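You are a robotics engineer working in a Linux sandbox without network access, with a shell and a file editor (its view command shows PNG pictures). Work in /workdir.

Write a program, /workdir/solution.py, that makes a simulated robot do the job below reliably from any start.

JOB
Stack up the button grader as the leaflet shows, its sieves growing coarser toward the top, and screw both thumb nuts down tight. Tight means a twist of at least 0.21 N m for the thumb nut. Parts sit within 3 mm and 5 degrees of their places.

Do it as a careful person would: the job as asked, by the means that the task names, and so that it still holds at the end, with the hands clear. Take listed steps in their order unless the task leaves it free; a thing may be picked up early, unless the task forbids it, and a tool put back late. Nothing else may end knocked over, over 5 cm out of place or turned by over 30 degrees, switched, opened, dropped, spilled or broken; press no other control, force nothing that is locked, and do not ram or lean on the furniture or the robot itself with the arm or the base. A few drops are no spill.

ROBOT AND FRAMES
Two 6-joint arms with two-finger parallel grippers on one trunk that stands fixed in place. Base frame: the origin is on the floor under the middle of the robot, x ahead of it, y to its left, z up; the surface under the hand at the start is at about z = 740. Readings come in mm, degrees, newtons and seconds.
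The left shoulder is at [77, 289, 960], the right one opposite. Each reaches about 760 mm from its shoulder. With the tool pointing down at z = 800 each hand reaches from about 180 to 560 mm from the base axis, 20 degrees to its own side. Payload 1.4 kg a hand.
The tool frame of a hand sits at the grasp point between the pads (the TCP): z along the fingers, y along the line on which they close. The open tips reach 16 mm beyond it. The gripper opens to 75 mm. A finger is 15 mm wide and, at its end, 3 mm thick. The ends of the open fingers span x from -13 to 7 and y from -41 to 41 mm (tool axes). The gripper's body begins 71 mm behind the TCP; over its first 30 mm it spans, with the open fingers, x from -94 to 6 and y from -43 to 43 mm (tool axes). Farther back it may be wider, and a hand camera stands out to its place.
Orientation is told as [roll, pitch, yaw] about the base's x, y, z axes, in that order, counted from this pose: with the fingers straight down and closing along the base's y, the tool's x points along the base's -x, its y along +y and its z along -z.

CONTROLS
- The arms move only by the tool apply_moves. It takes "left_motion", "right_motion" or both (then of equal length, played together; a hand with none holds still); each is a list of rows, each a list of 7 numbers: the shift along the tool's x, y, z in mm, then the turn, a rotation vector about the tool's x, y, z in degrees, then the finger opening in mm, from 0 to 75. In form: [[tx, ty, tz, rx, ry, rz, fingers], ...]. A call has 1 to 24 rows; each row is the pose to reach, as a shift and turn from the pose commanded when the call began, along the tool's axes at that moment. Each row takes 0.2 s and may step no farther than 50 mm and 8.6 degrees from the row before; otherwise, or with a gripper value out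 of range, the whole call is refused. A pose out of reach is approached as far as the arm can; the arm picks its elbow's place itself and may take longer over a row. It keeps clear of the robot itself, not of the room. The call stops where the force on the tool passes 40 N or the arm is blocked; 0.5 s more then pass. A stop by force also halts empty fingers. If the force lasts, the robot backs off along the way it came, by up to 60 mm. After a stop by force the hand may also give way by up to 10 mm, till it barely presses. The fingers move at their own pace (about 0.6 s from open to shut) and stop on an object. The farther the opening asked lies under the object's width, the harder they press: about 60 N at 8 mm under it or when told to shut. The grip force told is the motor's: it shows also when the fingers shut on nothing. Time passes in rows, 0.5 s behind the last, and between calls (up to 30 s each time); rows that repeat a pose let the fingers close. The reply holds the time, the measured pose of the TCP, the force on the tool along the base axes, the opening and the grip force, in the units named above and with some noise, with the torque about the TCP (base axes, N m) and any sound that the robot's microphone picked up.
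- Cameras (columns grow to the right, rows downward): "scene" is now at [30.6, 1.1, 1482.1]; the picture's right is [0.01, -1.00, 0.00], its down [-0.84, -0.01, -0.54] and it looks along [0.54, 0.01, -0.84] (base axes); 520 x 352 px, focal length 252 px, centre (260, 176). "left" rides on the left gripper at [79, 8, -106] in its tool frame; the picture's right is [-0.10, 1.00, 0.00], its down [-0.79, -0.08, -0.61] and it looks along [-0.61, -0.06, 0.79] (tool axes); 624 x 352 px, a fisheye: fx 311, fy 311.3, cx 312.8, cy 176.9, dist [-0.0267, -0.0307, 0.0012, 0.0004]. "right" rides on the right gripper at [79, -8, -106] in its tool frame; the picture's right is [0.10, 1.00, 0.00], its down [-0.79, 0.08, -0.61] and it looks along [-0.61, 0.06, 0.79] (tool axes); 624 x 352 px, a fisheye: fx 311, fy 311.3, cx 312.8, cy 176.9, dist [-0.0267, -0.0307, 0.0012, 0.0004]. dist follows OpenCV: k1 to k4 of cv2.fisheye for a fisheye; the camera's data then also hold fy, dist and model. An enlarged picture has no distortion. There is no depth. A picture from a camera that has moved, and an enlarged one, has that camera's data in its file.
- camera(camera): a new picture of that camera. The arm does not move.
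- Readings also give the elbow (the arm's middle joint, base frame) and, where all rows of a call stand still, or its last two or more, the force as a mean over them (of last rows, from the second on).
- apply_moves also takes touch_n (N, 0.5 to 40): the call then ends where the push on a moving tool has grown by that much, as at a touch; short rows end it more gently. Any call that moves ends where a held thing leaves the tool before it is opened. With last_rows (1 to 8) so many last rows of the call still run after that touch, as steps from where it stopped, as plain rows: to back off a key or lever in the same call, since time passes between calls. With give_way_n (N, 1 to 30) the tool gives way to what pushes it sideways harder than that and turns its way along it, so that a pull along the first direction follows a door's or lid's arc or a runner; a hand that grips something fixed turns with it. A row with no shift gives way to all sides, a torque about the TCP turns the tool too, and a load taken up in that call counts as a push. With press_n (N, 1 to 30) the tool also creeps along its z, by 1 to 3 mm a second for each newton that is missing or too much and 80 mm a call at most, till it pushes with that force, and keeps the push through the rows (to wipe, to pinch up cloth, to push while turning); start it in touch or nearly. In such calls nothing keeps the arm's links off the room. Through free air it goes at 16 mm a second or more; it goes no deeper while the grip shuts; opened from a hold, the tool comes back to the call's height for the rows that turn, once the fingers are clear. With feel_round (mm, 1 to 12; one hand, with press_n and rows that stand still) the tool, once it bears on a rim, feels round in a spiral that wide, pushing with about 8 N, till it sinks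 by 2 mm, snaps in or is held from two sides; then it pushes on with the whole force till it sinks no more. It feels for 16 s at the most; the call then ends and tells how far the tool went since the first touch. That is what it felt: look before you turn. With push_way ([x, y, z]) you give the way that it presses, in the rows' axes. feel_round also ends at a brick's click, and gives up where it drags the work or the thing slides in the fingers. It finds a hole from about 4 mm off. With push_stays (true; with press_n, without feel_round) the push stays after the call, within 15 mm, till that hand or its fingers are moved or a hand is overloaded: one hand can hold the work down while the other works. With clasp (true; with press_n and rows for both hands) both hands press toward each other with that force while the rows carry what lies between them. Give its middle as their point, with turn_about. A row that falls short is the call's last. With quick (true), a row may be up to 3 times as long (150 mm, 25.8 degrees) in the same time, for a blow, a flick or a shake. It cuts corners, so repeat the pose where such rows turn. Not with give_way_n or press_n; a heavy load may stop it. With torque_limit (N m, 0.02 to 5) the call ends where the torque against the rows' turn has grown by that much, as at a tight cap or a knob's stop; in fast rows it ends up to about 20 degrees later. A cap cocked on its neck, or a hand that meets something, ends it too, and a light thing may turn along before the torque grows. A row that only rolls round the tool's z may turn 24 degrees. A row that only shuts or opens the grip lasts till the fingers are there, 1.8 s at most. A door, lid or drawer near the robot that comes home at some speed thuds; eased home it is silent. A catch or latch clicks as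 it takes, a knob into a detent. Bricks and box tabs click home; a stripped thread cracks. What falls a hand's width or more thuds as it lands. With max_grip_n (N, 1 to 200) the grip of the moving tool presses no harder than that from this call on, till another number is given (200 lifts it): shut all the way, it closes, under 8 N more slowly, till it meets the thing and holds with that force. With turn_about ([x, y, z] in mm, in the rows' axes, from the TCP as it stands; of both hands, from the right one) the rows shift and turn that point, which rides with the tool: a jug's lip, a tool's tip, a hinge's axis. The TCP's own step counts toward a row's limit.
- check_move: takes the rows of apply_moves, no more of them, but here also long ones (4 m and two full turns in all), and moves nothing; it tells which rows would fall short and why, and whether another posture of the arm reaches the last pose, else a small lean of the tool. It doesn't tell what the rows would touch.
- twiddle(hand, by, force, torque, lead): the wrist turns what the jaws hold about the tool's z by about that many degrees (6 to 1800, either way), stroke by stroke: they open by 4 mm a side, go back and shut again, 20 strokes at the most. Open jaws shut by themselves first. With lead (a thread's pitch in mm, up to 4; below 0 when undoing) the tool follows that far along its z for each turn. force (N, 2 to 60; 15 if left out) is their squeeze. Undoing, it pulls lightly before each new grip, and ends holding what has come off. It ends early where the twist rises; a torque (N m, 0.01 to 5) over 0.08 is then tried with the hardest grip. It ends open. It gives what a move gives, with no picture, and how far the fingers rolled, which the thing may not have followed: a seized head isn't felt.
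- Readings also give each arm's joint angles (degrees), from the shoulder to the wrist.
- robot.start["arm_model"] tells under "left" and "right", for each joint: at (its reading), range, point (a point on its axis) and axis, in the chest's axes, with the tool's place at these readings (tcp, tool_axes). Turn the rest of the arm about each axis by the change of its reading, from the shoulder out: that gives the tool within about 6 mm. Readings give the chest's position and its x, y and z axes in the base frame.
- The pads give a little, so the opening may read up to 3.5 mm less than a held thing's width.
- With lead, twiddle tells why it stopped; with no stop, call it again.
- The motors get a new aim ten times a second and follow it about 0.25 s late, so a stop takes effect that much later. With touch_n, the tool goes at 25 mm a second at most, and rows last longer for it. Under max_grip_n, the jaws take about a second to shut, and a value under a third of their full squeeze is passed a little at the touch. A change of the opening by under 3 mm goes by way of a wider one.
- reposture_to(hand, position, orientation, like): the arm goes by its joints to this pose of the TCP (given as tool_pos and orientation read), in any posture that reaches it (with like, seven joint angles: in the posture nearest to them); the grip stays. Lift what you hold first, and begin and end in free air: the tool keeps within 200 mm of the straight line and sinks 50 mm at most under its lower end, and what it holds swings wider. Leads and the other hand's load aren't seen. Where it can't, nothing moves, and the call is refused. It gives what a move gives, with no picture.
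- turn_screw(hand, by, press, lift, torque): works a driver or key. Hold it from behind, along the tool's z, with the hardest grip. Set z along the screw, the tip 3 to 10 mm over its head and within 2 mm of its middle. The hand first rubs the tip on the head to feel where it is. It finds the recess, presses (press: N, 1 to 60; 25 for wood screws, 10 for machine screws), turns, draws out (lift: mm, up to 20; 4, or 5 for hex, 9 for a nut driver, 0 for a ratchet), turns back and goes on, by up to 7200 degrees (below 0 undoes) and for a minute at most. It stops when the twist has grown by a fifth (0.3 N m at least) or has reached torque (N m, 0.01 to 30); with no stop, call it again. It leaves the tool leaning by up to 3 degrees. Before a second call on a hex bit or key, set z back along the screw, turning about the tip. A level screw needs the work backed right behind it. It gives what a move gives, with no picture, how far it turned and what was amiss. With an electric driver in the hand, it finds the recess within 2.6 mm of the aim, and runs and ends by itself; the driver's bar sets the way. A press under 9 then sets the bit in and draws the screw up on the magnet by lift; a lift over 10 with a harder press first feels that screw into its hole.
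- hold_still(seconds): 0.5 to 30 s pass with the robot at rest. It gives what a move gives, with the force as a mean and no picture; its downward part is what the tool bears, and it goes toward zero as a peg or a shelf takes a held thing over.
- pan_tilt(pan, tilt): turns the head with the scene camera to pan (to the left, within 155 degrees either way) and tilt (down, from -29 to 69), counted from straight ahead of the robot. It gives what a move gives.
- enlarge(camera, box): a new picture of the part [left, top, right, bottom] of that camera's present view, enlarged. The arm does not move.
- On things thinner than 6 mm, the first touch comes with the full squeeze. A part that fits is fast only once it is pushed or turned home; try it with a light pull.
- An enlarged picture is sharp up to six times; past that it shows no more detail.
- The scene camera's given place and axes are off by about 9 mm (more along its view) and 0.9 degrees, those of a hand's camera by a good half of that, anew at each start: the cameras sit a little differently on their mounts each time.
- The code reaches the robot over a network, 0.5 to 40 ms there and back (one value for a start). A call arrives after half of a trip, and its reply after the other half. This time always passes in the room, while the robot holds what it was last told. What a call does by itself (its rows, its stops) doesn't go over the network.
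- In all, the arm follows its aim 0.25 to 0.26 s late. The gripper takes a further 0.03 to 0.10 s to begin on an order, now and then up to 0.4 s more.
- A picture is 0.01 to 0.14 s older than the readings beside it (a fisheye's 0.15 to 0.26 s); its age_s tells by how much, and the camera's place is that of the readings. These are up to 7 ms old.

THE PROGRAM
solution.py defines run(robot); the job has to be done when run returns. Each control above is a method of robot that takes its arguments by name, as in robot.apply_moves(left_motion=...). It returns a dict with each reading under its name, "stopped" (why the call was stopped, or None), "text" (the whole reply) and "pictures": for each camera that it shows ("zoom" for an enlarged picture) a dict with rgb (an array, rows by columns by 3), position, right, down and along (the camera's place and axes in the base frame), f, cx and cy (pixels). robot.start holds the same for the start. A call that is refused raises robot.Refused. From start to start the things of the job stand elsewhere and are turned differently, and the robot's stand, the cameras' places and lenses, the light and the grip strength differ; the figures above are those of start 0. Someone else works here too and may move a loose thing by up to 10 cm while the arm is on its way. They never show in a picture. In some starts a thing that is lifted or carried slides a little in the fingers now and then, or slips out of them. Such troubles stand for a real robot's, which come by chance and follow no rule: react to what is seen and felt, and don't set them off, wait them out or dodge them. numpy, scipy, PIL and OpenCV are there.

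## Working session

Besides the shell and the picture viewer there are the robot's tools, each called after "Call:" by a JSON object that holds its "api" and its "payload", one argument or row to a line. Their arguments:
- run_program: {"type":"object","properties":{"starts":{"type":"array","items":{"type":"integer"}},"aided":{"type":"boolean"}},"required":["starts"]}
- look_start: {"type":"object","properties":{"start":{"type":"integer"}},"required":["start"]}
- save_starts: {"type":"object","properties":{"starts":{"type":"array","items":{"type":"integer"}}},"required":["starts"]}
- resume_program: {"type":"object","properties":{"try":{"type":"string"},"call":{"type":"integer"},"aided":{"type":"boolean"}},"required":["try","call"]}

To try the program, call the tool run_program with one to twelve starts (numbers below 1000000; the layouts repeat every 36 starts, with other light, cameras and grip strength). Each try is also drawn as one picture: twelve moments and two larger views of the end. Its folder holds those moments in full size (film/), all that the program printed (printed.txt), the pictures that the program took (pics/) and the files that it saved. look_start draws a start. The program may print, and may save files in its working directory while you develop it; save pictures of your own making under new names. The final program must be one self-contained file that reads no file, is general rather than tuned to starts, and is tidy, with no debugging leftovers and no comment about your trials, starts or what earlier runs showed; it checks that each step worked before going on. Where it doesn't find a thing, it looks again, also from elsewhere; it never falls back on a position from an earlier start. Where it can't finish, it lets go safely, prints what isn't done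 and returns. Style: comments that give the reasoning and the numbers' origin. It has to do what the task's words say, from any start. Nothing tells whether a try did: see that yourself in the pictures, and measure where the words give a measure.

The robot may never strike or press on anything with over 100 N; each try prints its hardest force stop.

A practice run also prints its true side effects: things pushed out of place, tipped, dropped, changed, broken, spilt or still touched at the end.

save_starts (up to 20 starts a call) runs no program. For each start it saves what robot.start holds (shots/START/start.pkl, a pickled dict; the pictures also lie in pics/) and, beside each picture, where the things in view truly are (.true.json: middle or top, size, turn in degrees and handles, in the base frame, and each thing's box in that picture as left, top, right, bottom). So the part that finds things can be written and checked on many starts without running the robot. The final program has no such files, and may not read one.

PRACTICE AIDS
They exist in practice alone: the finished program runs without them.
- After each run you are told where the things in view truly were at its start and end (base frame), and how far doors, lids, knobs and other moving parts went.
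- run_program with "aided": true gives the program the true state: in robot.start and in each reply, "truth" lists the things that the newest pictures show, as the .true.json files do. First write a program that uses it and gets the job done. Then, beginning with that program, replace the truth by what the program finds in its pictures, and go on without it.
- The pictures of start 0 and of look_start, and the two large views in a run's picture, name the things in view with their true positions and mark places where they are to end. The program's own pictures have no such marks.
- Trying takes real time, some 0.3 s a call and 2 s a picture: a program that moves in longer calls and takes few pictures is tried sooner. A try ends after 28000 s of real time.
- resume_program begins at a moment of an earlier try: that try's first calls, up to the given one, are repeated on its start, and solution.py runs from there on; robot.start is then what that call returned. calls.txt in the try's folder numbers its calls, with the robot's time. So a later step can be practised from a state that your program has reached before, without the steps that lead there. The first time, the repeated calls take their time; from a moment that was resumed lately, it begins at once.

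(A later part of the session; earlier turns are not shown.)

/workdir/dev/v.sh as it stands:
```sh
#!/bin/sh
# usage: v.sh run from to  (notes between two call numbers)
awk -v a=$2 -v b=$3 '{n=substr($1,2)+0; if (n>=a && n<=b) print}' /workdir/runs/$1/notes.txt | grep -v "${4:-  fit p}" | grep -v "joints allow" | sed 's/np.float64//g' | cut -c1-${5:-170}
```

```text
truly, at the start (base frame, mm): grader base middle [589.0, 57.0, 828.0], turned 54.0 degrees; catch pan middle [372.0, -141.0, 755.0], turned -162.0 degrees; pink sieve middle [659.0, 256.0, 755.0], turned -70.0 degrees; teal sieve middle [528.0, -116.0, 755.0], turned -94.0 degrees; orange sieve middle [381.0, 262.0, 755.0], turned -95.0 degrees; purple sieve middle [662.0, -172.0, 755.0], turned -69.0 degrees; grader lid middle [528.0, 254.0, 757.0], turned -90.0 degrees; clamp bar middle [445.0, 75.0, 746.0], turned -90.0 degrees; collar middle [332.0, 20.0, 745.0], turned -75.0 degrees; collar middle [392.0, 113.0, 745.0], turned 142.0 degrees; thumb nut middle [344.0, 171.0, 750.0], turned 137.0 degrees; thumb nut middle [385.0, -6.0, 750.0], turned 138.0 degrees; teal box left front ear middle [404.0, -271.0, 741.0], turned to -0.0 degrees (shut 90.0, open 0.0); teal box left side middle [493.0, -271.0, 741.0], turned to 0.0 degrees (shut 90.0, open 0.0); blue t-shirt middle [449.0, 510.0, 762.0], its own corners (two of the hem, then the upper outer ends) [[423.0, 526.0, 741.0], [466.0, 478.0, 776.0], [463.0, 430.0, 773.0], [413.0, 611.0, 746.0]], the middle of its top edge [552.0, 448.0, 744.0], 25% lying open; teal box inner wall middle [355.0, -400.0, 741.0], turned to -0.0 degrees (shut 90.0, open 0.0)
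truly, at the end (base frame, mm): grader base middle [588.0, 57.0, 828.0], turned 54.0 degrees; catch pan middle [589.0, 57.0, 770.0], turned -97.0 degrees; pink sieve middle [588.0, 57.0, 794.0], turned -52.0 degrees; teal sieve middle [588.0, 57.0, 818.0], turned -67.0 degrees; orange sieve middle [588.0, 56.0, 842.0], turned -74.0 degrees; purple sieve middle [587.0, 56.0, 866.0], turned -39.0 degrees; grader lid middle [588.0, 56.0, 892.0], turned -113.0 degrees; clamp bar middle [589.0, 57.0, 891.0], turned -126.0 degrees; collar middle [628.0, 111.0, 902.0], turned -44.0 degrees; collar middle [549.0, 2.0, 902.0], turned 136.0 degrees; thumb nut middle [549.0, 3.0, 917.0], turned -149.0 degrees; thumb nut middle [628.0, 112.0, 918.0], turned 54.0 degrees; teal box inner wall middle [355.0, -400.0, 741.0], turned to -0.0 degrees (shut 90.0, open 0.0); teal box wall top middle [381.0, -400.0, 741.0], turned to -0.0 degrees (shut 90.0, open 0.0); teal box right front ear middle [404.0, -529.0, 741.0], turned to -0.0 degrees (shut 90.0, open 0.0); teal box front wall middle [406.0, -400.0, 741.0], turned to -0.0 degrees (shut 90.0, open 0.0)
truly, parts that move: teal box left front ear turns from 90 (shut) to 0 (open) degrees: -0 at the start, -0 to -0 on the way, -0 at the end; teal box left side turns from 90 (shut) to 0 (open) degrees: 0 at the start, 0 to 0 on the way, 0 at the end; teal box inner wall turns from 90 (shut) to 0 (open) degrees: -0 at the start, -0 to -0 on the way, -0 at the end; teal box wall top turns from 90 (shut) to 0 (open) degrees: -0 at the start, -0 to -0 on the way, -0 at the end; teal box right front ear turns from 90 (shut) to 0 (open) degrees: -0 at the start, -0 to -0 on the way, -0 at the end; teal box front wall turns from 90 (shut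) to 0 (open) degrees: -0 at the start, -0 to -0 on the way, -0 at the end; teal box left back ear turns from 90 (shut) to 0 (open) degrees: 0 at the start, 0 to 0 on the way, 0 at the end; teal box left lid wing turns from 90 (shut) to 0 (open) degrees: 0 at the start, 0 to 0 on the way, 0 at the end
Mishap: the thumb nut has left the fingers.
The grader is stacked up and tight.

start 52: the program ran to its end; ended at 1249 s after 796 calls; force stops 0; side effects: none; picture: runs/027_start52/film.png
truly, at the start (base frame, mm): grader base middle [532.0, 110.0, 828.0], turned -177.0 degrees; catch pan middle [326.0, -106.0, 755.0], turned -97.0 degrees; pink sieve middle [615.0, 270.0, 755.0], turned -83.0 degrees; teal sieve middle [486.0, -91.0, 755.0], turned -91.0 degrees; orange sieve middle [340.0, 231.0, 755.0], turned -88.0 degrees; purple sieve middle [608.0, -104.0, 755.0], turned 96.0 degrees; grader lid middle [457.0, 270.0, 757.0], turned -89.0 degrees; clamp bar middle [392.0, 75.0, 746.0], turned -87.0 degrees; collar middle [651.0, 53.0, 745.0], turned -95.0 degrees; collar middle [321.0, -204.0, 745.0], turned 35.0 degrees; thumb nut middle [299.0, -7.0, 750.0], turned -133.0 degrees; thumb nut middle [409.0, -201.0, 750.0], turned -53.0 degrees; teal box left front ear middle [354.0, -271.0, 741.0], turned to -0.0 degrees (shut 90.0, open 0.0); teal box left side middle [443.0, -271.0, 741.0], turned to 0.0 degrees (shut 90.0, open 0.0); teal box inner wall middle [305.0, -400.0, 741.0], turned to -0.0 degrees (shut 90.0, open 0.0); teal box wall top middle [331.0, -400.0, 741.0], turned to -0.0 degrees (shut 90.0, open 0.0)
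truly, at the end (base frame, mm): grader base middle [532.0, 110.0, 828.0], turned -177.0 degrees; catch pan middle [533.0, 110.0, 770.0], turned -65.0 degrees; pink sieve middle [533.0, 110.0, 794.0], turned -98.0 degrees; teal sieve middle [533.0, 111.0, 818.0], turned -81.0 degrees; orange sieve middle [533.0, 111.0, 842.0], turned -66.0 degrees; purple sieve middle [532.0, 111.0, 866.0], turned 113.0 degrees; grader lid middle [533.0, 111.0, 892.0], turned -105.0 degrees; clamp bar middle [533.0, 111.0, 891.0], turned 3.0 degrees; collar middle [466.0, 107.0, 902.0], turned -80.0 degrees; collar middle [599.0, 114.0, 902.0], turned 85.0 degrees; thumb nut middle [599.0, 114.0, 917.0], turned 59.0 degrees; thumb nut middle [466.0, 107.0, 918.0], turned 141.0 degrees; teal box inner wall middle [305.0, -400.0, 741.0], turned to -0.0 degrees (shut 90.0, open 0.0); teal box wall top middle [331.0, -400.0, 741.0], turned to -0.0 degrees (shut 90.0, open 0.0); teal box front wall middle [356.0, -400.0, 741.0], turned to -0.0 degrees (shut 90.0, open 0.0); teal box right front ear middle [354.0, -529.0, 741.0], turned to -0.0 degrees (shut 90.0, open 0.0)
truly, parts that move: teal box left front ear turns from 90 (shut) to 0 (open) degrees: -0 at the start, -0 to -0 on the way, -0 at the end; teal box left side turns from 90 (shut) to 0 (open) degrees: 0 at the start, 0 to 0 on the way, 0 at the end; teal box inner wall turns from 90 (shut) to 0 (open) degrees: -0 at the start, -0 to -0 on the way, -0 at the end; teal box wall top turns from 90 (shut) to 0 (open) degrees: -0 at the start, -0 to -0 on the way, -0 at the end; teal box right front ear turns from 90 (shut) to 0 (open) degrees: -0 at the start, -0 to -0 on the way, -0 at the end; teal box front wall turns from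 90 (shut) to 0 (open) degrees: -0 at the start, -0 to -0 on the way, -0 at the end; teal box left back ear turns from 90 (shut) to 0 (open) degrees: 0 at the start, 0 to 0 on the way, 0 at the end; teal box left lid wing turns from 90 (shut) to 0 (open) degrees: 0 at the start, 0 to 0 on the way, 0 at the end
Mishap: the clamp bar is not where it was seen.
The grader is stacked up and tight.

start 55: the program ran to its end; ended at 1668 s after 973 calls; force stops 0; side effects: none; picture: runs/027_start55/film.png
truly, at the start (base frame, mm): grader base middle [554.0, 73.0, 828.0], turned -82.0 degrees; catch pan middle [392.0, -150.0, 755.0], turned -89.0 degrees; pink sieve middle [659.0, 281.0, 755.0], turned -82.0 degrees; teal sieve middle [520.0, -128.0, 755.0], turned -85.0 degrees; orange sieve middle [338.0, 282.0, 755.0], turned 93.0 degrees; purple sieve middle [657.0, -169.0, 755.0], turned 111.0 degrees; grader lid middle [486.0, 256.0, 757.0], turned -153.0 degrees; clamp bar middle [448.0, 77.0, 746.0], turned -86.0 degrees; collar middle [358.0, 97.0, 745.0], turned 168.0 degrees; collar middle [371.0, -37.0, 745.0], turned 151.0 degrees; thumb nut middle [662.0, 102.0, 750.0], turned 156.0 degrees; thumb nut middle [702.0, -17.0, 750.0], turned -135.0 degrees; teal box left front ear middle [404.0, -271.0, 741.0], turned to -0.0 degrees (shut 90.0, open 0.0); teal box left side middle [493.0, -271.0, 741.0], turned to 0.0 degrees (shut 90.0, open 0.0); blue t-shirt middle [449.0, 511.0, 762.0], its own corners (two of the hem, then the upper outer ends) [[422.0, 526.0, 741.0], [466.0, 478.0, 776.0], [463.0, 430.0, 773.0], [413.0, 611.0, 746.0]], the middle of its top edge [552.0, 448.0, 744.0], 25% lying open; teal box inner wall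 middle [355.0, -400.0, 741.0], turned to -0.0 degrees (shut 90.0, open 0.0)
truly, at the end (base frame, mm): grader base middle [554.0, 74.0, 828.0], turned -82.0 degrees; catch pan middle [555.0, 74.0, 770.0], turned -79.0 degrees; pink sieve middle [556.0, 73.0, 794.0], turned -115.0 degrees; teal sieve middle [555.0, 74.0, 818.0], turned -61.0 degrees; orange sieve middle [556.0, 74.0, 842.0], turned 19.0 degrees; purple sieve middle [556.0, 74.0, 866.0], turned 140.0 degrees; grader lid middle [555.0, 74.0, 892.0], turned -161.0 degrees; clamp bar middle [554.0, 74.0, 891.0], turned -82.0 degrees; collar middle [545.0, 140.0, 902.0], turned -177.0 degrees; collar middle [563.0, 8.0, 902.0], turned 173.0 degrees; thumb nut middle [545.0, 140.0, 917.0], turned -80.0 degrees; thumb nut middle [563.0, 7.0, 918.0], turned 62.0 degrees; teal box inner wall middle [355.0, -400.0, 741.0], turned to -0.0 degrees (shut 90.0, open 0.0); teal box wall top middle [381.0, -400.0, 741.0], turned to -0.0 degrees (shut 90.0, open 0.0); teal box right front ear middle [404.0, -529.0, 741.0], turned to -0.0 degrees (shut 90.0, open 0.0); teal box front wall middle [407.0, -400.0, 741.0], turned to -0.0 degrees (shut 90.0, open 0.0)
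truly, parts that move: teal box left front ear turns from 90 (shut) to 0 (open) degrees: -0 at the start, -0 to -0 on the way, -0 at the end; teal box left side turns from 90 (shut) to 0 (open) degrees: 0 at the start, 0 to 0 on the way, 0 at the end; teal box inner wall turns from 90 (shut) to 0 (open) degrees: -0 at the start, -0 to -0 on the way, -0 at the end; teal box wall top turns from 90 (shut) to 0 (open) degrees: -0 at the start, -0 to -0 on the way, -0 at the end; teal box right front ear turns from 90 (shut) to 0 (open) degrees: -0 at the start, -0 to -0 on the way, -0 at the end; teal box front wall turns from 90 (shut) to 0 (open) degrees: -0 at the start, -0 to -0 on the way, -0 at the end; teal box left back ear turns from 90 (shut) to 0 (open) degrees: 0 at the start, 0 to 0 on the way, 0 at the end; teal box left lid wing turns from 90 (shut) to 0 (open) degrees: 0 at the start, 0 to 0 on the way, 0 at the end
Mishap: the left arm stopped: out of reach.
Mishap: the left arm stopped: out of reach.
Mishap: the left arm stopped: out of reach.
Mishap: the right arm stopped: out of reach.
The grader is stacked up and tight.
```

```bash
cd /workdir; cmp solution.py dev/sol027.py && echo same
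ls runs/027_start45 | head -30; for s in 39 40 41 42 43 44 45 47 49 51 52 55; do echo "== $s"; grep -h "TROUBLE\|TEXT\|lost\|last look\|TWIST\|REFUSED\|cpu" runs/027_start$s/notes.txt | grep -v "joints allow" | cut -c1-200 | awk '/TWIST/{t=$0; n++; if ($0 ~ /0\.[3-9]/) print; next} {print}' | grep -v TWIST; done
```

```text
same
calls.txt
ck_112.bin
ck_168.bin
ck_199.bin
ck_233.bin
ck_267.bin
ck_303.bin
ck_334.bin
ck_382.bin
ck_412.bin
ck_453.bin
ck_51.bin
ck_590.bin
ck_798.bin
ck_85.bin
film
film.png
fit
log.pkl
notes.txt
pics
printed.txt
solution.py
== 39
[510 846s] TROUBLE the thumb nut is not where it was seen
[873 1425s] last look base catc! pink teal! oran! purp lid clam coll thum thum
[873 1425s] cpu 95.05 pictures 149
== 40
[859 1414s] last look base catc! pink! teal oran purp lid clam coll coll thum thum
[859 1414s] cpu 94.39 pictures 145
== 41
[86 168s]   TEXT left hand out of reach, approached as far as the arm can: row 7 (row 7: the arm would meet the robot's body; short by 3.0 mm and 0.0 degrees)
[87 168s] TROUBLE the left arm stopped: out of reach
[763 1206s] last look base catc! pink teal oran purp lid clam coll thum thum
[763 1206s] cpu 118.68 pictures 148
== 42
[758 1268s]   TEXT left hand out of reach, approached as far as the arm can: row 1 (row 1: the arm can't take that pose from this posture; short by 0.0 mm and 3.0 degrees)
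[759 1269s] TROUBLE the left arm stopped: out of reach
[773 1287s]   TEXT left hand out of reach, approached as far as the arm can: row 1 (row 1: the arm can't take that pose from this posture; short by 0.0 mm and 3.0 degrees)
[774 1288s] TROUBLE the left arm stopped: out of reach
[835 1376s] last look base catc! pink teal oran purp lid clam coll thum thum
[835 1376s] cpu 104.02 pictures 151
== 43
[789 1234s] last look base catc! pink teal oran purp lid clam thum thum
[789 1234s] cpu 96.96 pictures 143
== 44
[738 1178s] last look base pink teal! purp lid clam coll thum thum
[738 1178s] cpu 101.97 pictures 139
== 45
[85 164s] TROUBLE the purple sieve is not where it was seen
[975 1502s] last look base catc! pink teal oran! purp! lid clam coll coll thum thum
[975 1502s] cpu 126.69 pictures 167
== 47
[842 1283s] last look base catc! pink teal oran purp lid clam coll thum thum
[842 1283s] cpu 99.06 pictures 150
== 49
[888 1420s] last look base catc! pink teal oran lid clam coll coll thum thum
[888 1420s] cpu 103.16 pictures 145
== 51
[557 915s]   TEXT stopped in row 7 (left hand): the held thing left the tool; the commanded pose is now the measured one
[560 918s] TROUBLE the thumb nut has left the fingers
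[857 1348s] last look base catc! pink teal purp lid clam coll coll thum thum
[857 1348s] cpu 92.51 pictures 155
== 52
[257 410s] TROUBLE the clamp bar is not where it was seen
[796 1249s] last look base catc! pink teal oran purp lid clam coll thum thum
[796 1249s] cpu 95.49 pictures 151
== 55
[890 1522s]   TEXT left hand out of reach, approached as far as the arm can: row 1 (row 1: the arm can't take that pose from this posture; short by 0.0 mm and 3.0 degrees)
[891 1523s] TROUBLE the left arm stopped: out of reach
[904 1544s]   TEXT left hand out of reach, approached as far as the arm can: row 1 (row 1: the arm can't take that pose from this posture; short by 0.0 mm and 3.0 degrees)
[905 1545s] TROUBLE the left arm stopped: out of reach
[918 1567s]   TEXT left hand out of reach, approached as far as the arm can: row 1 (row 1: the arm can't take that pose from this posture; short by 0.0 mm and 3.0 degrees)
[919 1568s] TROUBLE the left arm stopped: out of reach
[951 1623s]   TEXT right hand out of reach, approached as far as the arm can: row 1 (row 1: the arm can't take that pose from this posture; short by 0.0 mm and 3.0 degrees)
[952 1624s] TROUBLE the right arm stopped: out of reach
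[973 1668s] last look base catc! pink teal oran purp lid clam coll coll thum thum
[973 1668s] cpu 175.22 pictures 165
```

```bash
cd /workdir; dev/v.sh 027_start51 545 575 "  fit p" 190; echo; dev/v.sh 027_start42 748 836 "  fit p\|err" 60 | cut -c1-90 | awk '/turn/{printf "%s:%s ", $4,$5; next} {print}'; echo;  dev/v.sh 027_start55 870 973 "  fit p\|err" 60 | cut -c1-90 | awk '/turn/{printf "%s:%s ", $4,$5; next} {print}'; python3 - <<'E'
import pickle
s,L=pickle.load(open('/workdir/runs/027_start51/log.pkl','rb'))
for i in (555,556,557): print(L[i][0], L[i][2].get('stopped'), repr(L[i][2]['text'][:200]))
E
```

```text
[547 899s] CHECKPOINT 547
[547 899s] PICK thumb nut 0.91 left 41 ((-40.0), 60, array([ 0., -0., -0.]))
[555 912s]     landed [ 0.88  0.08  0.53 -0.27 -0.36 -0.03]
[556 913s] gripped thumb nut 31.0 30.4 [ 1.04  0.14  0.63 -0.24 -0.37 -0.  ]
[556 913s]   err thum(5.1,-2.6,-0.5)
[557 915s]   TEXT stopped in row 7 (left hand): the held thing left the tool; the commanded pose is now the measured one
[560 918s] TROUBLE the thumb nut has left the fingers
[560 918s] CHECKPOINT 560
[571 930s] search: missing []
[571 930s]   err base(2.0,-2.0,-0.4) catc(2.2,-2.4,-0.3) pink(3.1,-2.5,-0.0) teal(3.2,-1.4,-0.1) oran(3.3,-1.9,-0.5) purp(3.0,-1.8,-0.3) lid(3.9,-1.5,-0.4) clam(4.1,-1.6,-0.1) coll(3.8,-1.7,
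[571 930s] PICK thumb nut 1.15 left 41 ((-72.0), 60, array([ 0., -0., -0.]))

40.0:0.23 32.0:0.25 24.0:0.41 16.0:0.27 8.0:0.36 0.0:0.4 -8.0:0.42 -16.0:0.47 [758 1268s]   TEXT left hand out of reach, approached as far
[759 1269s] TROUBLE the left arm stopped: out of reach
[759 1269s] CHECKPOINT 759
[760 1270s] SWEEP 1.06 ('left', 35, ((24.0), 30, 0)) [-80.  
[766 1279s] watch clam coll thum -0.28 -0.19
40.0:0.41 32.0:0.38 24.0:0.43 16.0:0.54 [773 1287s]   TEXT left hand out of reach, approached as far
[774 1288s] TROUBLE the left arm stopped: out of reach
[774 1288s] CHECKPOINT 774
[775 1290s] SWEEP 1.07 ('left', 35, ((-56.0), 30, 0)) [-80. 
[781 1300s] watch clam coll coll thum thum -0.21 -0.18
40.0:0.51 32.0:0.55 [786 1309s] TWIST [0.41 0.45] idle 0.1 -0.24
[788 1314s] SWEEP 0.94 ('left', 35, ((-32.0), 30, 0)) [-88. 
[794 1322s] watch clam coll thum 0.18 0.19
16.0:0.15 8.0:0.15 0.0:0.17 -8.0:0.22 -16.0:0.2 -24.0:0.19 -32.0:0.18 -40.0:0.25 -48.0:0.19 -56.0:0.34 -64.0:0.29 -72.0:0.34 -80.0:0.16 -88.0:0.18 [811 1341s] TWIST [0.23 0.05 0.07] idle 0.11 -0.2
[813 1345s] SWEEP 0.94 ('left', 35, ((-32.0), 30, 0)) [-88. 
[819 1351s] watch clam coll thum -0.11 -0.04
16.0:0.27 8.0:0.32 0.0:0.35 -8.0:0.3 -16.0:0.49 -24.0:0.44 -32.0:0.48 [829 1364s] TWIST [0.38 0.33 0.37] idle 0.11 -0.23
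[835 1376s] last look base catc! pink teal oran purp lid cla
[835 1376s] cpu 104.02 pictures 151

-16.0:0.27 [871 1486s] TWIST [0.32 0.14 0.17] idle 0.1 -0.31
[873 1490s] SWEEP 0.85 ('left', 35, ((-16.0), 30, 0)) [-80. 
[883 1512s] watch clam coll thum -0.47 -0.28
40.0:0.28 32.0:0.44 24.0:0.4 16.0:0.69 [890 1522s]   TEXT left hand out of reach, approached as far
[891 1523s] TROUBLE the left arm stopped: out of reach
[891 1523s] CHECKPOINT 891
[892 1526s] SWEEP 1.04 ('left', 35, ((-56.0), 30, 0)) [-80. 
[898 1534s] watch base pink! teal oran purp! lid clam coll c
40.0:0.49 32.0:0.51 24.0:0.61 [904 1544s]   TEXT left hand out of reach, approached as far
[905 1545s] TROUBLE the left arm stopped: out of reach
[905 1545s] CHECKPOINT 905
[906 1550s] SWEEP 1.08 ('left', 35, ((24.0), 30, 0)) [-80.  
[912 1559s] watch clam coll thum -0.27 -0.21
40.0:0.43 32.0:0.41 24.0:0.78 [918 1567s]   TEXT left hand out of reach, approached as far
[919 1568s] TROUBLE the left arm stopped: out of reach
[919 1568s] CHECKPOINT 919
[920 1569s] SWEEP 1.64 ('left', 56, ((-32.0), 30, 0)) [-80. 
[926 1579s] watch clam coll coll thum thum -0.21 -0.21
32.0:0.48 24.0:0.5 16.0:0.52 [932 1588s] TWIST [0.37 0.39 0.41] idle 0.11 -0.3
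[934 1591s] SWEEP 1.27 ('right', 50, ((32.0), 30, 0)) [-16. 
[944 1613s] watch clam coll thum -0.1 -0.06
72.0:0.35 64.0:0.36 56.0:0.37 48.0:0.59 [951 1623s]   TEXT right hand out of reach, approached as fa
[952 1624s] TROUBLE the right arm stopped: out of reach
[952 1624s] CHECKPOINT 952
[953 1626s] SWEEP 1.28 ('left', 46, ((-32.0), 30, 0)) [-72. 
[963 1650s] watch clam coll thum -0.11 -0.12
8.0:0.67 [967 1656s] TWIST [0.57] idle 0.1 -0.15
[973 1668s] last look base catc! pink teal oran purp lid cla
[973 1668s] cpu 175.22 pictures 165
apply_moves None 't: 912.9\nleft_tool_pos: [376.1, -18.7, 771.2]\nleft_orientation: [1.5, -44.3, -42.3]\nleft_wrist_force: [0.4, 0.5, 2.1]\nleft_mean force: [0.53, 0.16, 1.68]\nleft_moment: [0.09, 0.05, -0.04]\nleft_width: 3'
apply_moves stopped in row 7 (left hand): the held thing left the tool; the commanded pose is now the measured one 't: 915.2\nleft_tool_pos: [381.2, -18.0, 835.2]\nleft_orientation: [1.6, -45.8, -42.0]\nleft_wrist_force: [-0.4, -0.7, 0.1]\nleft_moment: [0.01, 0.04, 0.01]\nleft_width: 0.0\nleft_grip_force: 2.6\nleft_joint '
reposture_to None 't: 915.9\nleft_tool_pos: [380.8, -18.4, 835.3]\nleft_orientation: [1.6, -45.8, -42.1]\nleft_wrist_force: [0.1, -0.6, -0.1]\nleft_moment: [0.0, 0.01, 0.03]\nleft_width: 0.0\nleft_grip_force: 3.3\nleft_joint a'
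```

```bash
cd /workdir; dev/v.sh 027_start45 112 382 "  fit p\|landed\|CHECK\|gripped" 150 | grep -v "^\[[0-9]* [0-9]*s\] *$" | awk '/PICK/{print; next} /seen|down|released|wiggled/{print; getline; if ($0 ~ /err/) print; else print}' | cut -d' ' -f3- | cut -c1-120 | head -110
```

```text
PICK catch pan 1.03 left 35 ((-56.0), 60, array([ 0., -0., -0.]))
seen catc base pink purp [-2.02  1.39 25.85  0.01 -0.06 -0.18]
  err base(-20.5,-16.0,-0.5) catc(-21.6,-11.7,0.3)
seen catc base pink purp [ 0.64  0.25 15.   -0.05 -0.   -0.14]
  err base(-20.5,-16.3,-0.5) catc(-21.8,-12.0,-0.5)
down 2 [ 1.74  0.    6.97 -0.12 -0.61  0.11] [-1.1, 0.2, 2.3]
wiggled [-0.73  1.48  4.37 -0.12 -0.14 -0.1 ] [-11.5, 2.5, 2.5]
down -1.5 [-0.76  1.48  3.96 -0.11 -0.08 -0.1 ] [-3.1, 2.8, 3.2]
wiggled [-2.    2.53  2.66 -0.15 -0.13 -0.01] [-8.4, 1.1, 3.2]
seen catc base pink purp [-1.63  0.03 21.9  -0.16  0.12 -0.16]
  err base(-20.4,-16.3,-0.5) catc(-22.0,-12.3,0.4)
seen catc base pink purp [-1.2  -0.17 11.92  0.01 -0.   -0.03]
  err base(-20.4,-16.4,-0.5) catc(-21.7,-12.6,0.4)
down 2 [ 1.75 -0.21  6.49 -0.45 -0.48 -0.3 ] [-1.2, -0.7, 2.8]
wiggled [ 1.24 -0.38  5.   -0.57 -0.52 -0.1 ] [-10.8, 3.0, 1.8]
down -1.5 [ 1.85 -1.1   5.01 -0.48 -0.7  -0.15] [-2.7, 1.1, 2.8]
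wiggled [ 3.95 -1.05  5.72 -0.5  -0.92 -0.12] [-11.6, 3.2, 1.5]
seen catc base pink purp [ 0.66  0.59 27.94 -0.23 -0.2  -0.22]
  err base(-20.5,-16.4,-0.5) catc(-21.9,-12.8,0.4 t1)
seen catc base pink purp [-0.26  0.71 12.96 -0.16  0.04  0.07]
  err base(-20.5,-16.4,-0.5) catc(-21.8,-11.7,0.4)
down 2 [-1.79  3.13  4.71  0.04  0.25  0.17] [-3.9, 0.2, 3.1]
wiggled [-2.74  3.06  2.48 -0.11  0.23 -0.2 ] [-6.3, 0.5, 0.6]
down -1.5 [-1.95  2.8  -0.16  0.08  0.22  0.12] [-7.3, 3.2, 3.5]
down seen [-1.52  3.16  0.31  0.08  0.08  0.11]
released catch pan True [0.22 2.76 0.31 0.08 0.02 0.  ]
  err base(-20.5,-16.4,-0.5) catc(-20.8,-12.7,-0.2)
PICK pink sieve 0.97 left 35 ((0.0), 60, array([ 0., -0., -0.]))
seen pink base catc purp! [ 1.57 -0.39 28.38 -0.14 -0.07  0.14]
  err catc(-20.2,-14.1,-0.5) pink(-20.9,-14.3,-0.1)
seen pink base catc! [ 0.09 -0.3  13.46 -0.01 -0.03  0.16]
  err catc(-20.1,-14.1,-0.5) pink(-21.4,-13.2,1.0)
down 2 [ 0.73 -0.65  5.77 -0.31 -0.45 -0.05] [0.1, -0.5, 2.4]
wiggled [-1.98  0.01  1.42 -0.2  -0.04 -0.04] [-2.3, -0.7, 0.8]
down -1.5 [ 0.5   0.73  0.81  0.11 -0.08 -0.01] [-7.0, 4.0, 0.0]
down seen [ 0.7   0.7   0.47  0.11 -0.05 -0.02]
released pink sieve True [0.66 0.7  0.35 0.1  0.09 0.  ]
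  err base(-20.5,-15.9,-0.5) pink(-20.9,-13.1,-0.1)
PICK teal sieve 1.14 left 41 ((-32.0), 60, array([ 0., -0., -0.]))
seen teal base catc! pink [ 1.1  -1.67 27.4  -0.15 -0.35 -0.37]
  err pink(-20.8,-13.1,-0.4) teal(-21.5,-13.4,-0.1)
seen teal base catc! pink [ 0.64 -0.39 13.69  0.07 -0.17 -0.12]
  err pink(-20.8,-13.1,-0.4) teal(-20.9,-13.2,0.2)
down 2 [ 0.16 -0.04  3.94 -0.3  -0.34  0.14] [-2.6, 0.6, 0.7]
down -1.5 [ 0.23  0.19  1.   -0.16 -0.26 -0.03] [0.7, 1.1, 1.1]
down seen [ 0.24  0.3   0.73 -0.16 -0.21 -0.13]
  err pink(-20.7,-13.1,-0.4) teal(-21.2,-12.5,0.2)
released teal sieve True [ 0.2   0.19  0.52  0.06  0.12 -0.  ]
  err base(-20.5,-15.8,-0.5) teal(-21.3,-12.6,0.0)
PICK orange sieve 1.39 left 35 ((48.0), 60, array([ 0., -0., -0.]))
seen oran base catc! pink teal purp [ 3.44 -2.9  28.54 -0.24 -0.33 -0.2 ]
  err teal(-20.9,-12.8,-0.4) oran(-20.2,-13.6,-0.9)
seen oran base catc! pink teal purp [ 0.53  0.53 12.13  0.08 -0.25  0.03]
  err teal(-20.9,-12.8,-0.4) oran(-21.1,-13.3,-0.3)
down 2 [-0.56 -0.8   0.16 -0.17 -0.04 -0.03] [-4.2, 1.3, 0.1]
down -1.5 [-0.57 -0.39 -0.86 -0.11 -0.1  -0.04] [2.7, -0.3, 1.6]
down seen [ 0.12 -0.25  0.12 -0.12 -0.02  0.01]
  err teal(-19.9,-12.8,-0.4) oran(-20.5,-13.0,-0.4)
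released orange sieve True [-0.06 -0.16  0.62 -0.01  0.02  0.  ]
  err base(-20.6,-15.8,-0.5) oran(-20.6,-12.9,0.1)
PICK purple sieve 1.99 left 50 ((-16.0), 60, array([ 0., -0., -0.]))
seen purp teal! oran [ 2.22 -1.19 30.38 -0.24 -0.71 -0.26]
  err oran(-20.7,-12.9,-0.5) purp(-21.6,-11.9,-0.1 t1)
seen purp teal! oran [ 1.26  0.56 15.22 -0.17 -0.55  0.13]
  err oran(-20.7,-12.9,-0.4) purp(-21.5,-12.2,-0.2 t1)
down 2 [ 1.98  1.25  4.62  0.24 -0.59 -0.04] [-1.6, 0.7, 2.5]
wiggled [-0.21  0.42  2.12 -0.06 -0.19 -0.02] [-7.6, 1.9, 0.3]
down -1.5 [ 1.62  0.01  1.36 -0.03 -0.57 -0.09] [1.0, -0.5, 1.3]
wiggled [ 0.9  -0.01  0.63 -0.05 -0.52 -0.08] [-7.0, 2.3, -0.6]
down seen [ 2.06 -0.39  1.72 -0.13 -0.81 -0.06]
  err oran(-22.5,-12.0,-0.3) purp(-21.0,-12.6,-0.7 t1)
released purple sieve True [ 0.3  -0.23  0.96  0.02  0.01  0.  ]
  err base(-20.7,-15.8,-0.5) purp(-22.3,-11.9,0.5)
PICK lid 0.94 left 41 ((-8.0), 60, array([ 0., -0., -0.]))
seen lid oran purp [ 1.7  -0.72 25.84  0.03 -0.25  0.12]
  err purp(-22.6,-11.7,-0.4) lid(-22.1,-12.2,-0.6)
seen lid oran purp [ 0.16 -0.55 14.04 -0.03  0.09 -0.06]
  err purp(-22.6,-11.7,-0.4) lid(-21.6,-12.0,-0.4 t1)
down 2 [ 1.6   0.86  0.89  0.12 -0.4   0.17] [1.9, -0.9, 1.5]
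down -1.5 [ 1.64  0.28  1.    0.02 -0.41  0.12] [5.4, -2.5, 0.5]
down seen [ 1.47  0.04  0.7  -0.   -0.5   0.12]
  err purp(-22.5,-12.7,-0.4) lid(-22.4,-12.6,0.2)
released lid True [ 0.36 -0.02  0.87 -0.13 -0.34  0.  ]
  err base(-20.8,-15.5,-0.5) lid(-23.5,-12.4,0.4)
PICK clamp bar 1.77 left 41 ((-89.90199122002986), 60, array([ 0., -0., -0.]))
seen clam oran! purp lid [ 2.21 -0.36 51.03 -0.07 -0.21  0.08]
  err lid(-23.2,-12.8,-0.4) clam(-22.5,-12.7,-0.5)
seen clam teal oran purp lid [ 0.67 -0.11 34.71 -0.06 -0.13  0.01]
  err lid(-23.1,-12.8,-0.4) clam(-22.0,-12.4,-0.8)
down 26 [ 1.54 -0.98 30.52 -0.44 -0.51  0.07] [6.0, -2.4, 1.1]
wiggled [ 0.17  0.3  28.44 -0.1  -0.32 -0.21] [-8.4, 5.0, -4.3]
down -1.5 [11.74 -5.69 27.01 -1.74 -4.22  0.44] [2.4, -3.1, 10.0]
wiggled [13.66 -6.72 27.08 -2.33 -4.97  0.66] [-7.2, 4.3, -0.3]
seen clam oran! purp lid [-0.45  1.6  51.22 -1.1   5.11  0.51]
  err lid(-23.0,-12.9,-0.4) clam(-21.6,-12.6,-0.3 t5)
seen clam oran purp lid [ 0.67 -0.74 37.38 -0.09 -0.25  0.18]
  err lid(-23.0,-12.8,-0.4) clam(-22.0,-12.0,-1.1)
down 26 [ 0.45  0.5  29.26  0.29 -0.16 -0.28] [2.1, -2.6, 4.9]
wiggled [-1.13  2.47 23.02  0.58  0.14 -0.  ] [-10.8, 6.6, -3.2]
down -1.5 [-0.18  1.53  1.97  0.26 -0.16  0.19] [-0.5, 0.0, 2.2]
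wiggled [-0.    2.49 -0.66  0.26 -0.56  0.26] [-5.2, 2.3, -0.1]
down seen [ 0.93  1.7   0.43  0.23 -0.59  0.25]
  err lid(-20.9,-13.8,-0.3) clam(-20.2,-12.5,-1.0 t1)
released clamp bar True [0.17 0.76 0.74 0.04 0.01 0.27]
  err base(-20.7,-15.3,-0.5) clam(-20.7,-13.5,0.3)
PICK collar 0.47 left 28 ((-40.0), 60, array([ 0., -0., -0.]))
```

```bash
cd /workdir; python3 - <<'E'
import pickle
s,L=pickle.load(open('/workdir/runs/027_start45/log.pkl','rb'))
t=[r['truth'] for n,k,r in L if isinstance(r,dict) and r.get('truth')][-1]
for x in t[:4]: print(x)
E
for s in 39 40 41 42 43 44 45 47 49 51 52 55; do echo -n "$s: wiggles $(grep -c wiggled runs/027_start$s/notes.txt) downs $(grep -c '\] down [-0-9]' runs/027_start$s/notes.txt) landed $(grep -c landed runs/027_start$s/notes.txt) retries $(( ($(grep -c '\] seen' runs/027_start$s/notes.txt) - 22) / 2 )); "; grep -h "DRAG\|dragged" runs/027_start$s/notes.txt | cut -c1-110 | tr '\n' ' '; echo; done
```

```text
{'name': 'grader base', 'centre': [612.0, 102.0, 828.0], 'size': [170.0, 115.0, 175.0], 'yaw': -168.0, 'tilt': 0, 'foot_top_z': [740.0, 915.0]}
{'name': 'catch pan', 'centre': [613.0, 102.0, 770.0], 'size': [100.0, 100.0, 31.0], 'yaw': 55.0, 'tilt': 0, 'foot_top_z': [754.0, 785.0]}
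{'name': 'pink sieve', 'centre': [613.0, 101.0, 794.0], 'size': [100.0, 100.0, 31.0], 'yaw': -107.0, 'tilt': 0, 'foot_top_z': [778.0, 809.0]}
{'name': 'teal sieve', 'centre': [613.0, 100.0, 818.0], 'size': [100.0, 100.0, 31.0], 'yaw': -75.0, 'tilt': 0, 'foot_top_z': [802.0, 833.0]}
39: wiggles 2 downs 20 landed 34 retries 0; 
40: wiggles 5 downs 22 landed 38 retries 1; 
41: wiggles 0 downs 20 landed 27 retries 0; 
42: wiggles 5 downs 20 landed 32 retries 0; [80 147s] DRAG -67.0 [-35   0   0] 0.49 ('right', 58, (np.float64(32.0), 105, array([ 0.5 ,  0.34, -0.  ]))) [94 184s] dragged [-32.47  -4.94   0.06  -0.22   1.    -0.23] [11.3, 2.7, -0.5] gra(536,96,828 y-107 t0) 
43: wiggles 6 downs 20 landed 29 retries 0; 
44: wiggles 6 downs 20 landed 28 retries 0; 
45: wiggles 14 downs 27 landed 40 retries 4; [96 174s] DRAG 67.0 [-35   0   0] 0.51 ('left', 58, (np.float64(-24.0), 105, array([ 0.57, -0.2 , -0.  ]))) [107 213s] dragged [-29.75  15.9   -0.61   0.09   0.64   3.1 ] [15.1, 0.5, 0.1] gra(612,103,828 y-167 t0) 
47: wiggles 2 downs 20 landed 37 retries 0; [73 109s] DRAG -67.0 [-35   0   0] 0.49 ('right', 58, (np.float64(32.0), 105, array([ 0.51,  0.31, -0.  ]))) [83 136s] dragged [-36.61  -0.26  -0.53  -0.25   1.41   1.08] [10.9, 2.1, -0.4] gra(542,-63,828 y-61 t0) 
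49: wiggles 4 downs 21 landed 41 retries 1; [51 72s] DRAG -67.0 [-35   0   0] 0.49 ('right', 58, (np.float64(24.0), 105, array([ 0.55,  0.25, -0.  ]))) [61 110s] dragged [-33.05  -1.06  -0.67   0.26   0.54   0.11] [12.7, 1.9, 0.0] gra(617,-5,828 y44 t0) 
51: wiggles 6 downs 23 landed 36 retries 2; 
52: wiggles 4 downs 20 landed 25 retries 0; 
55: wiggles 7 downs 21 landed 33 retries 1; 
```

```bash
cd /workdir; ls; wc -l dev/src/*.py dev/harness.py; cat dev/build.sh
```

```text
__pycache__
dev
dist.py
pics
runs
shots
snaps
solution.py
start0
   283 dev/src/10_geometry.py
    76 dev/src/20_belief.py
   436 dev/src/30_eyes.py
   363 dev/src/40_arm.py
   233 dev/src/45_room.py
   138 dev/src/47_plan.py
   507 dev/src/50_job.py
   110 dev/harness.py
  2146 total
#!/bin/sh
cd /workdir; cat dev/src/*.py > dev/core.py
if [ "$1" = final ]; then cp dev/core.py solution.py; else cat dev/core.py dev/harness.py $1 > solution.py; fi
python3 -c "import ast;ast.parse(open('/workdir/solution.py').read())" && wc -l solution.py
```

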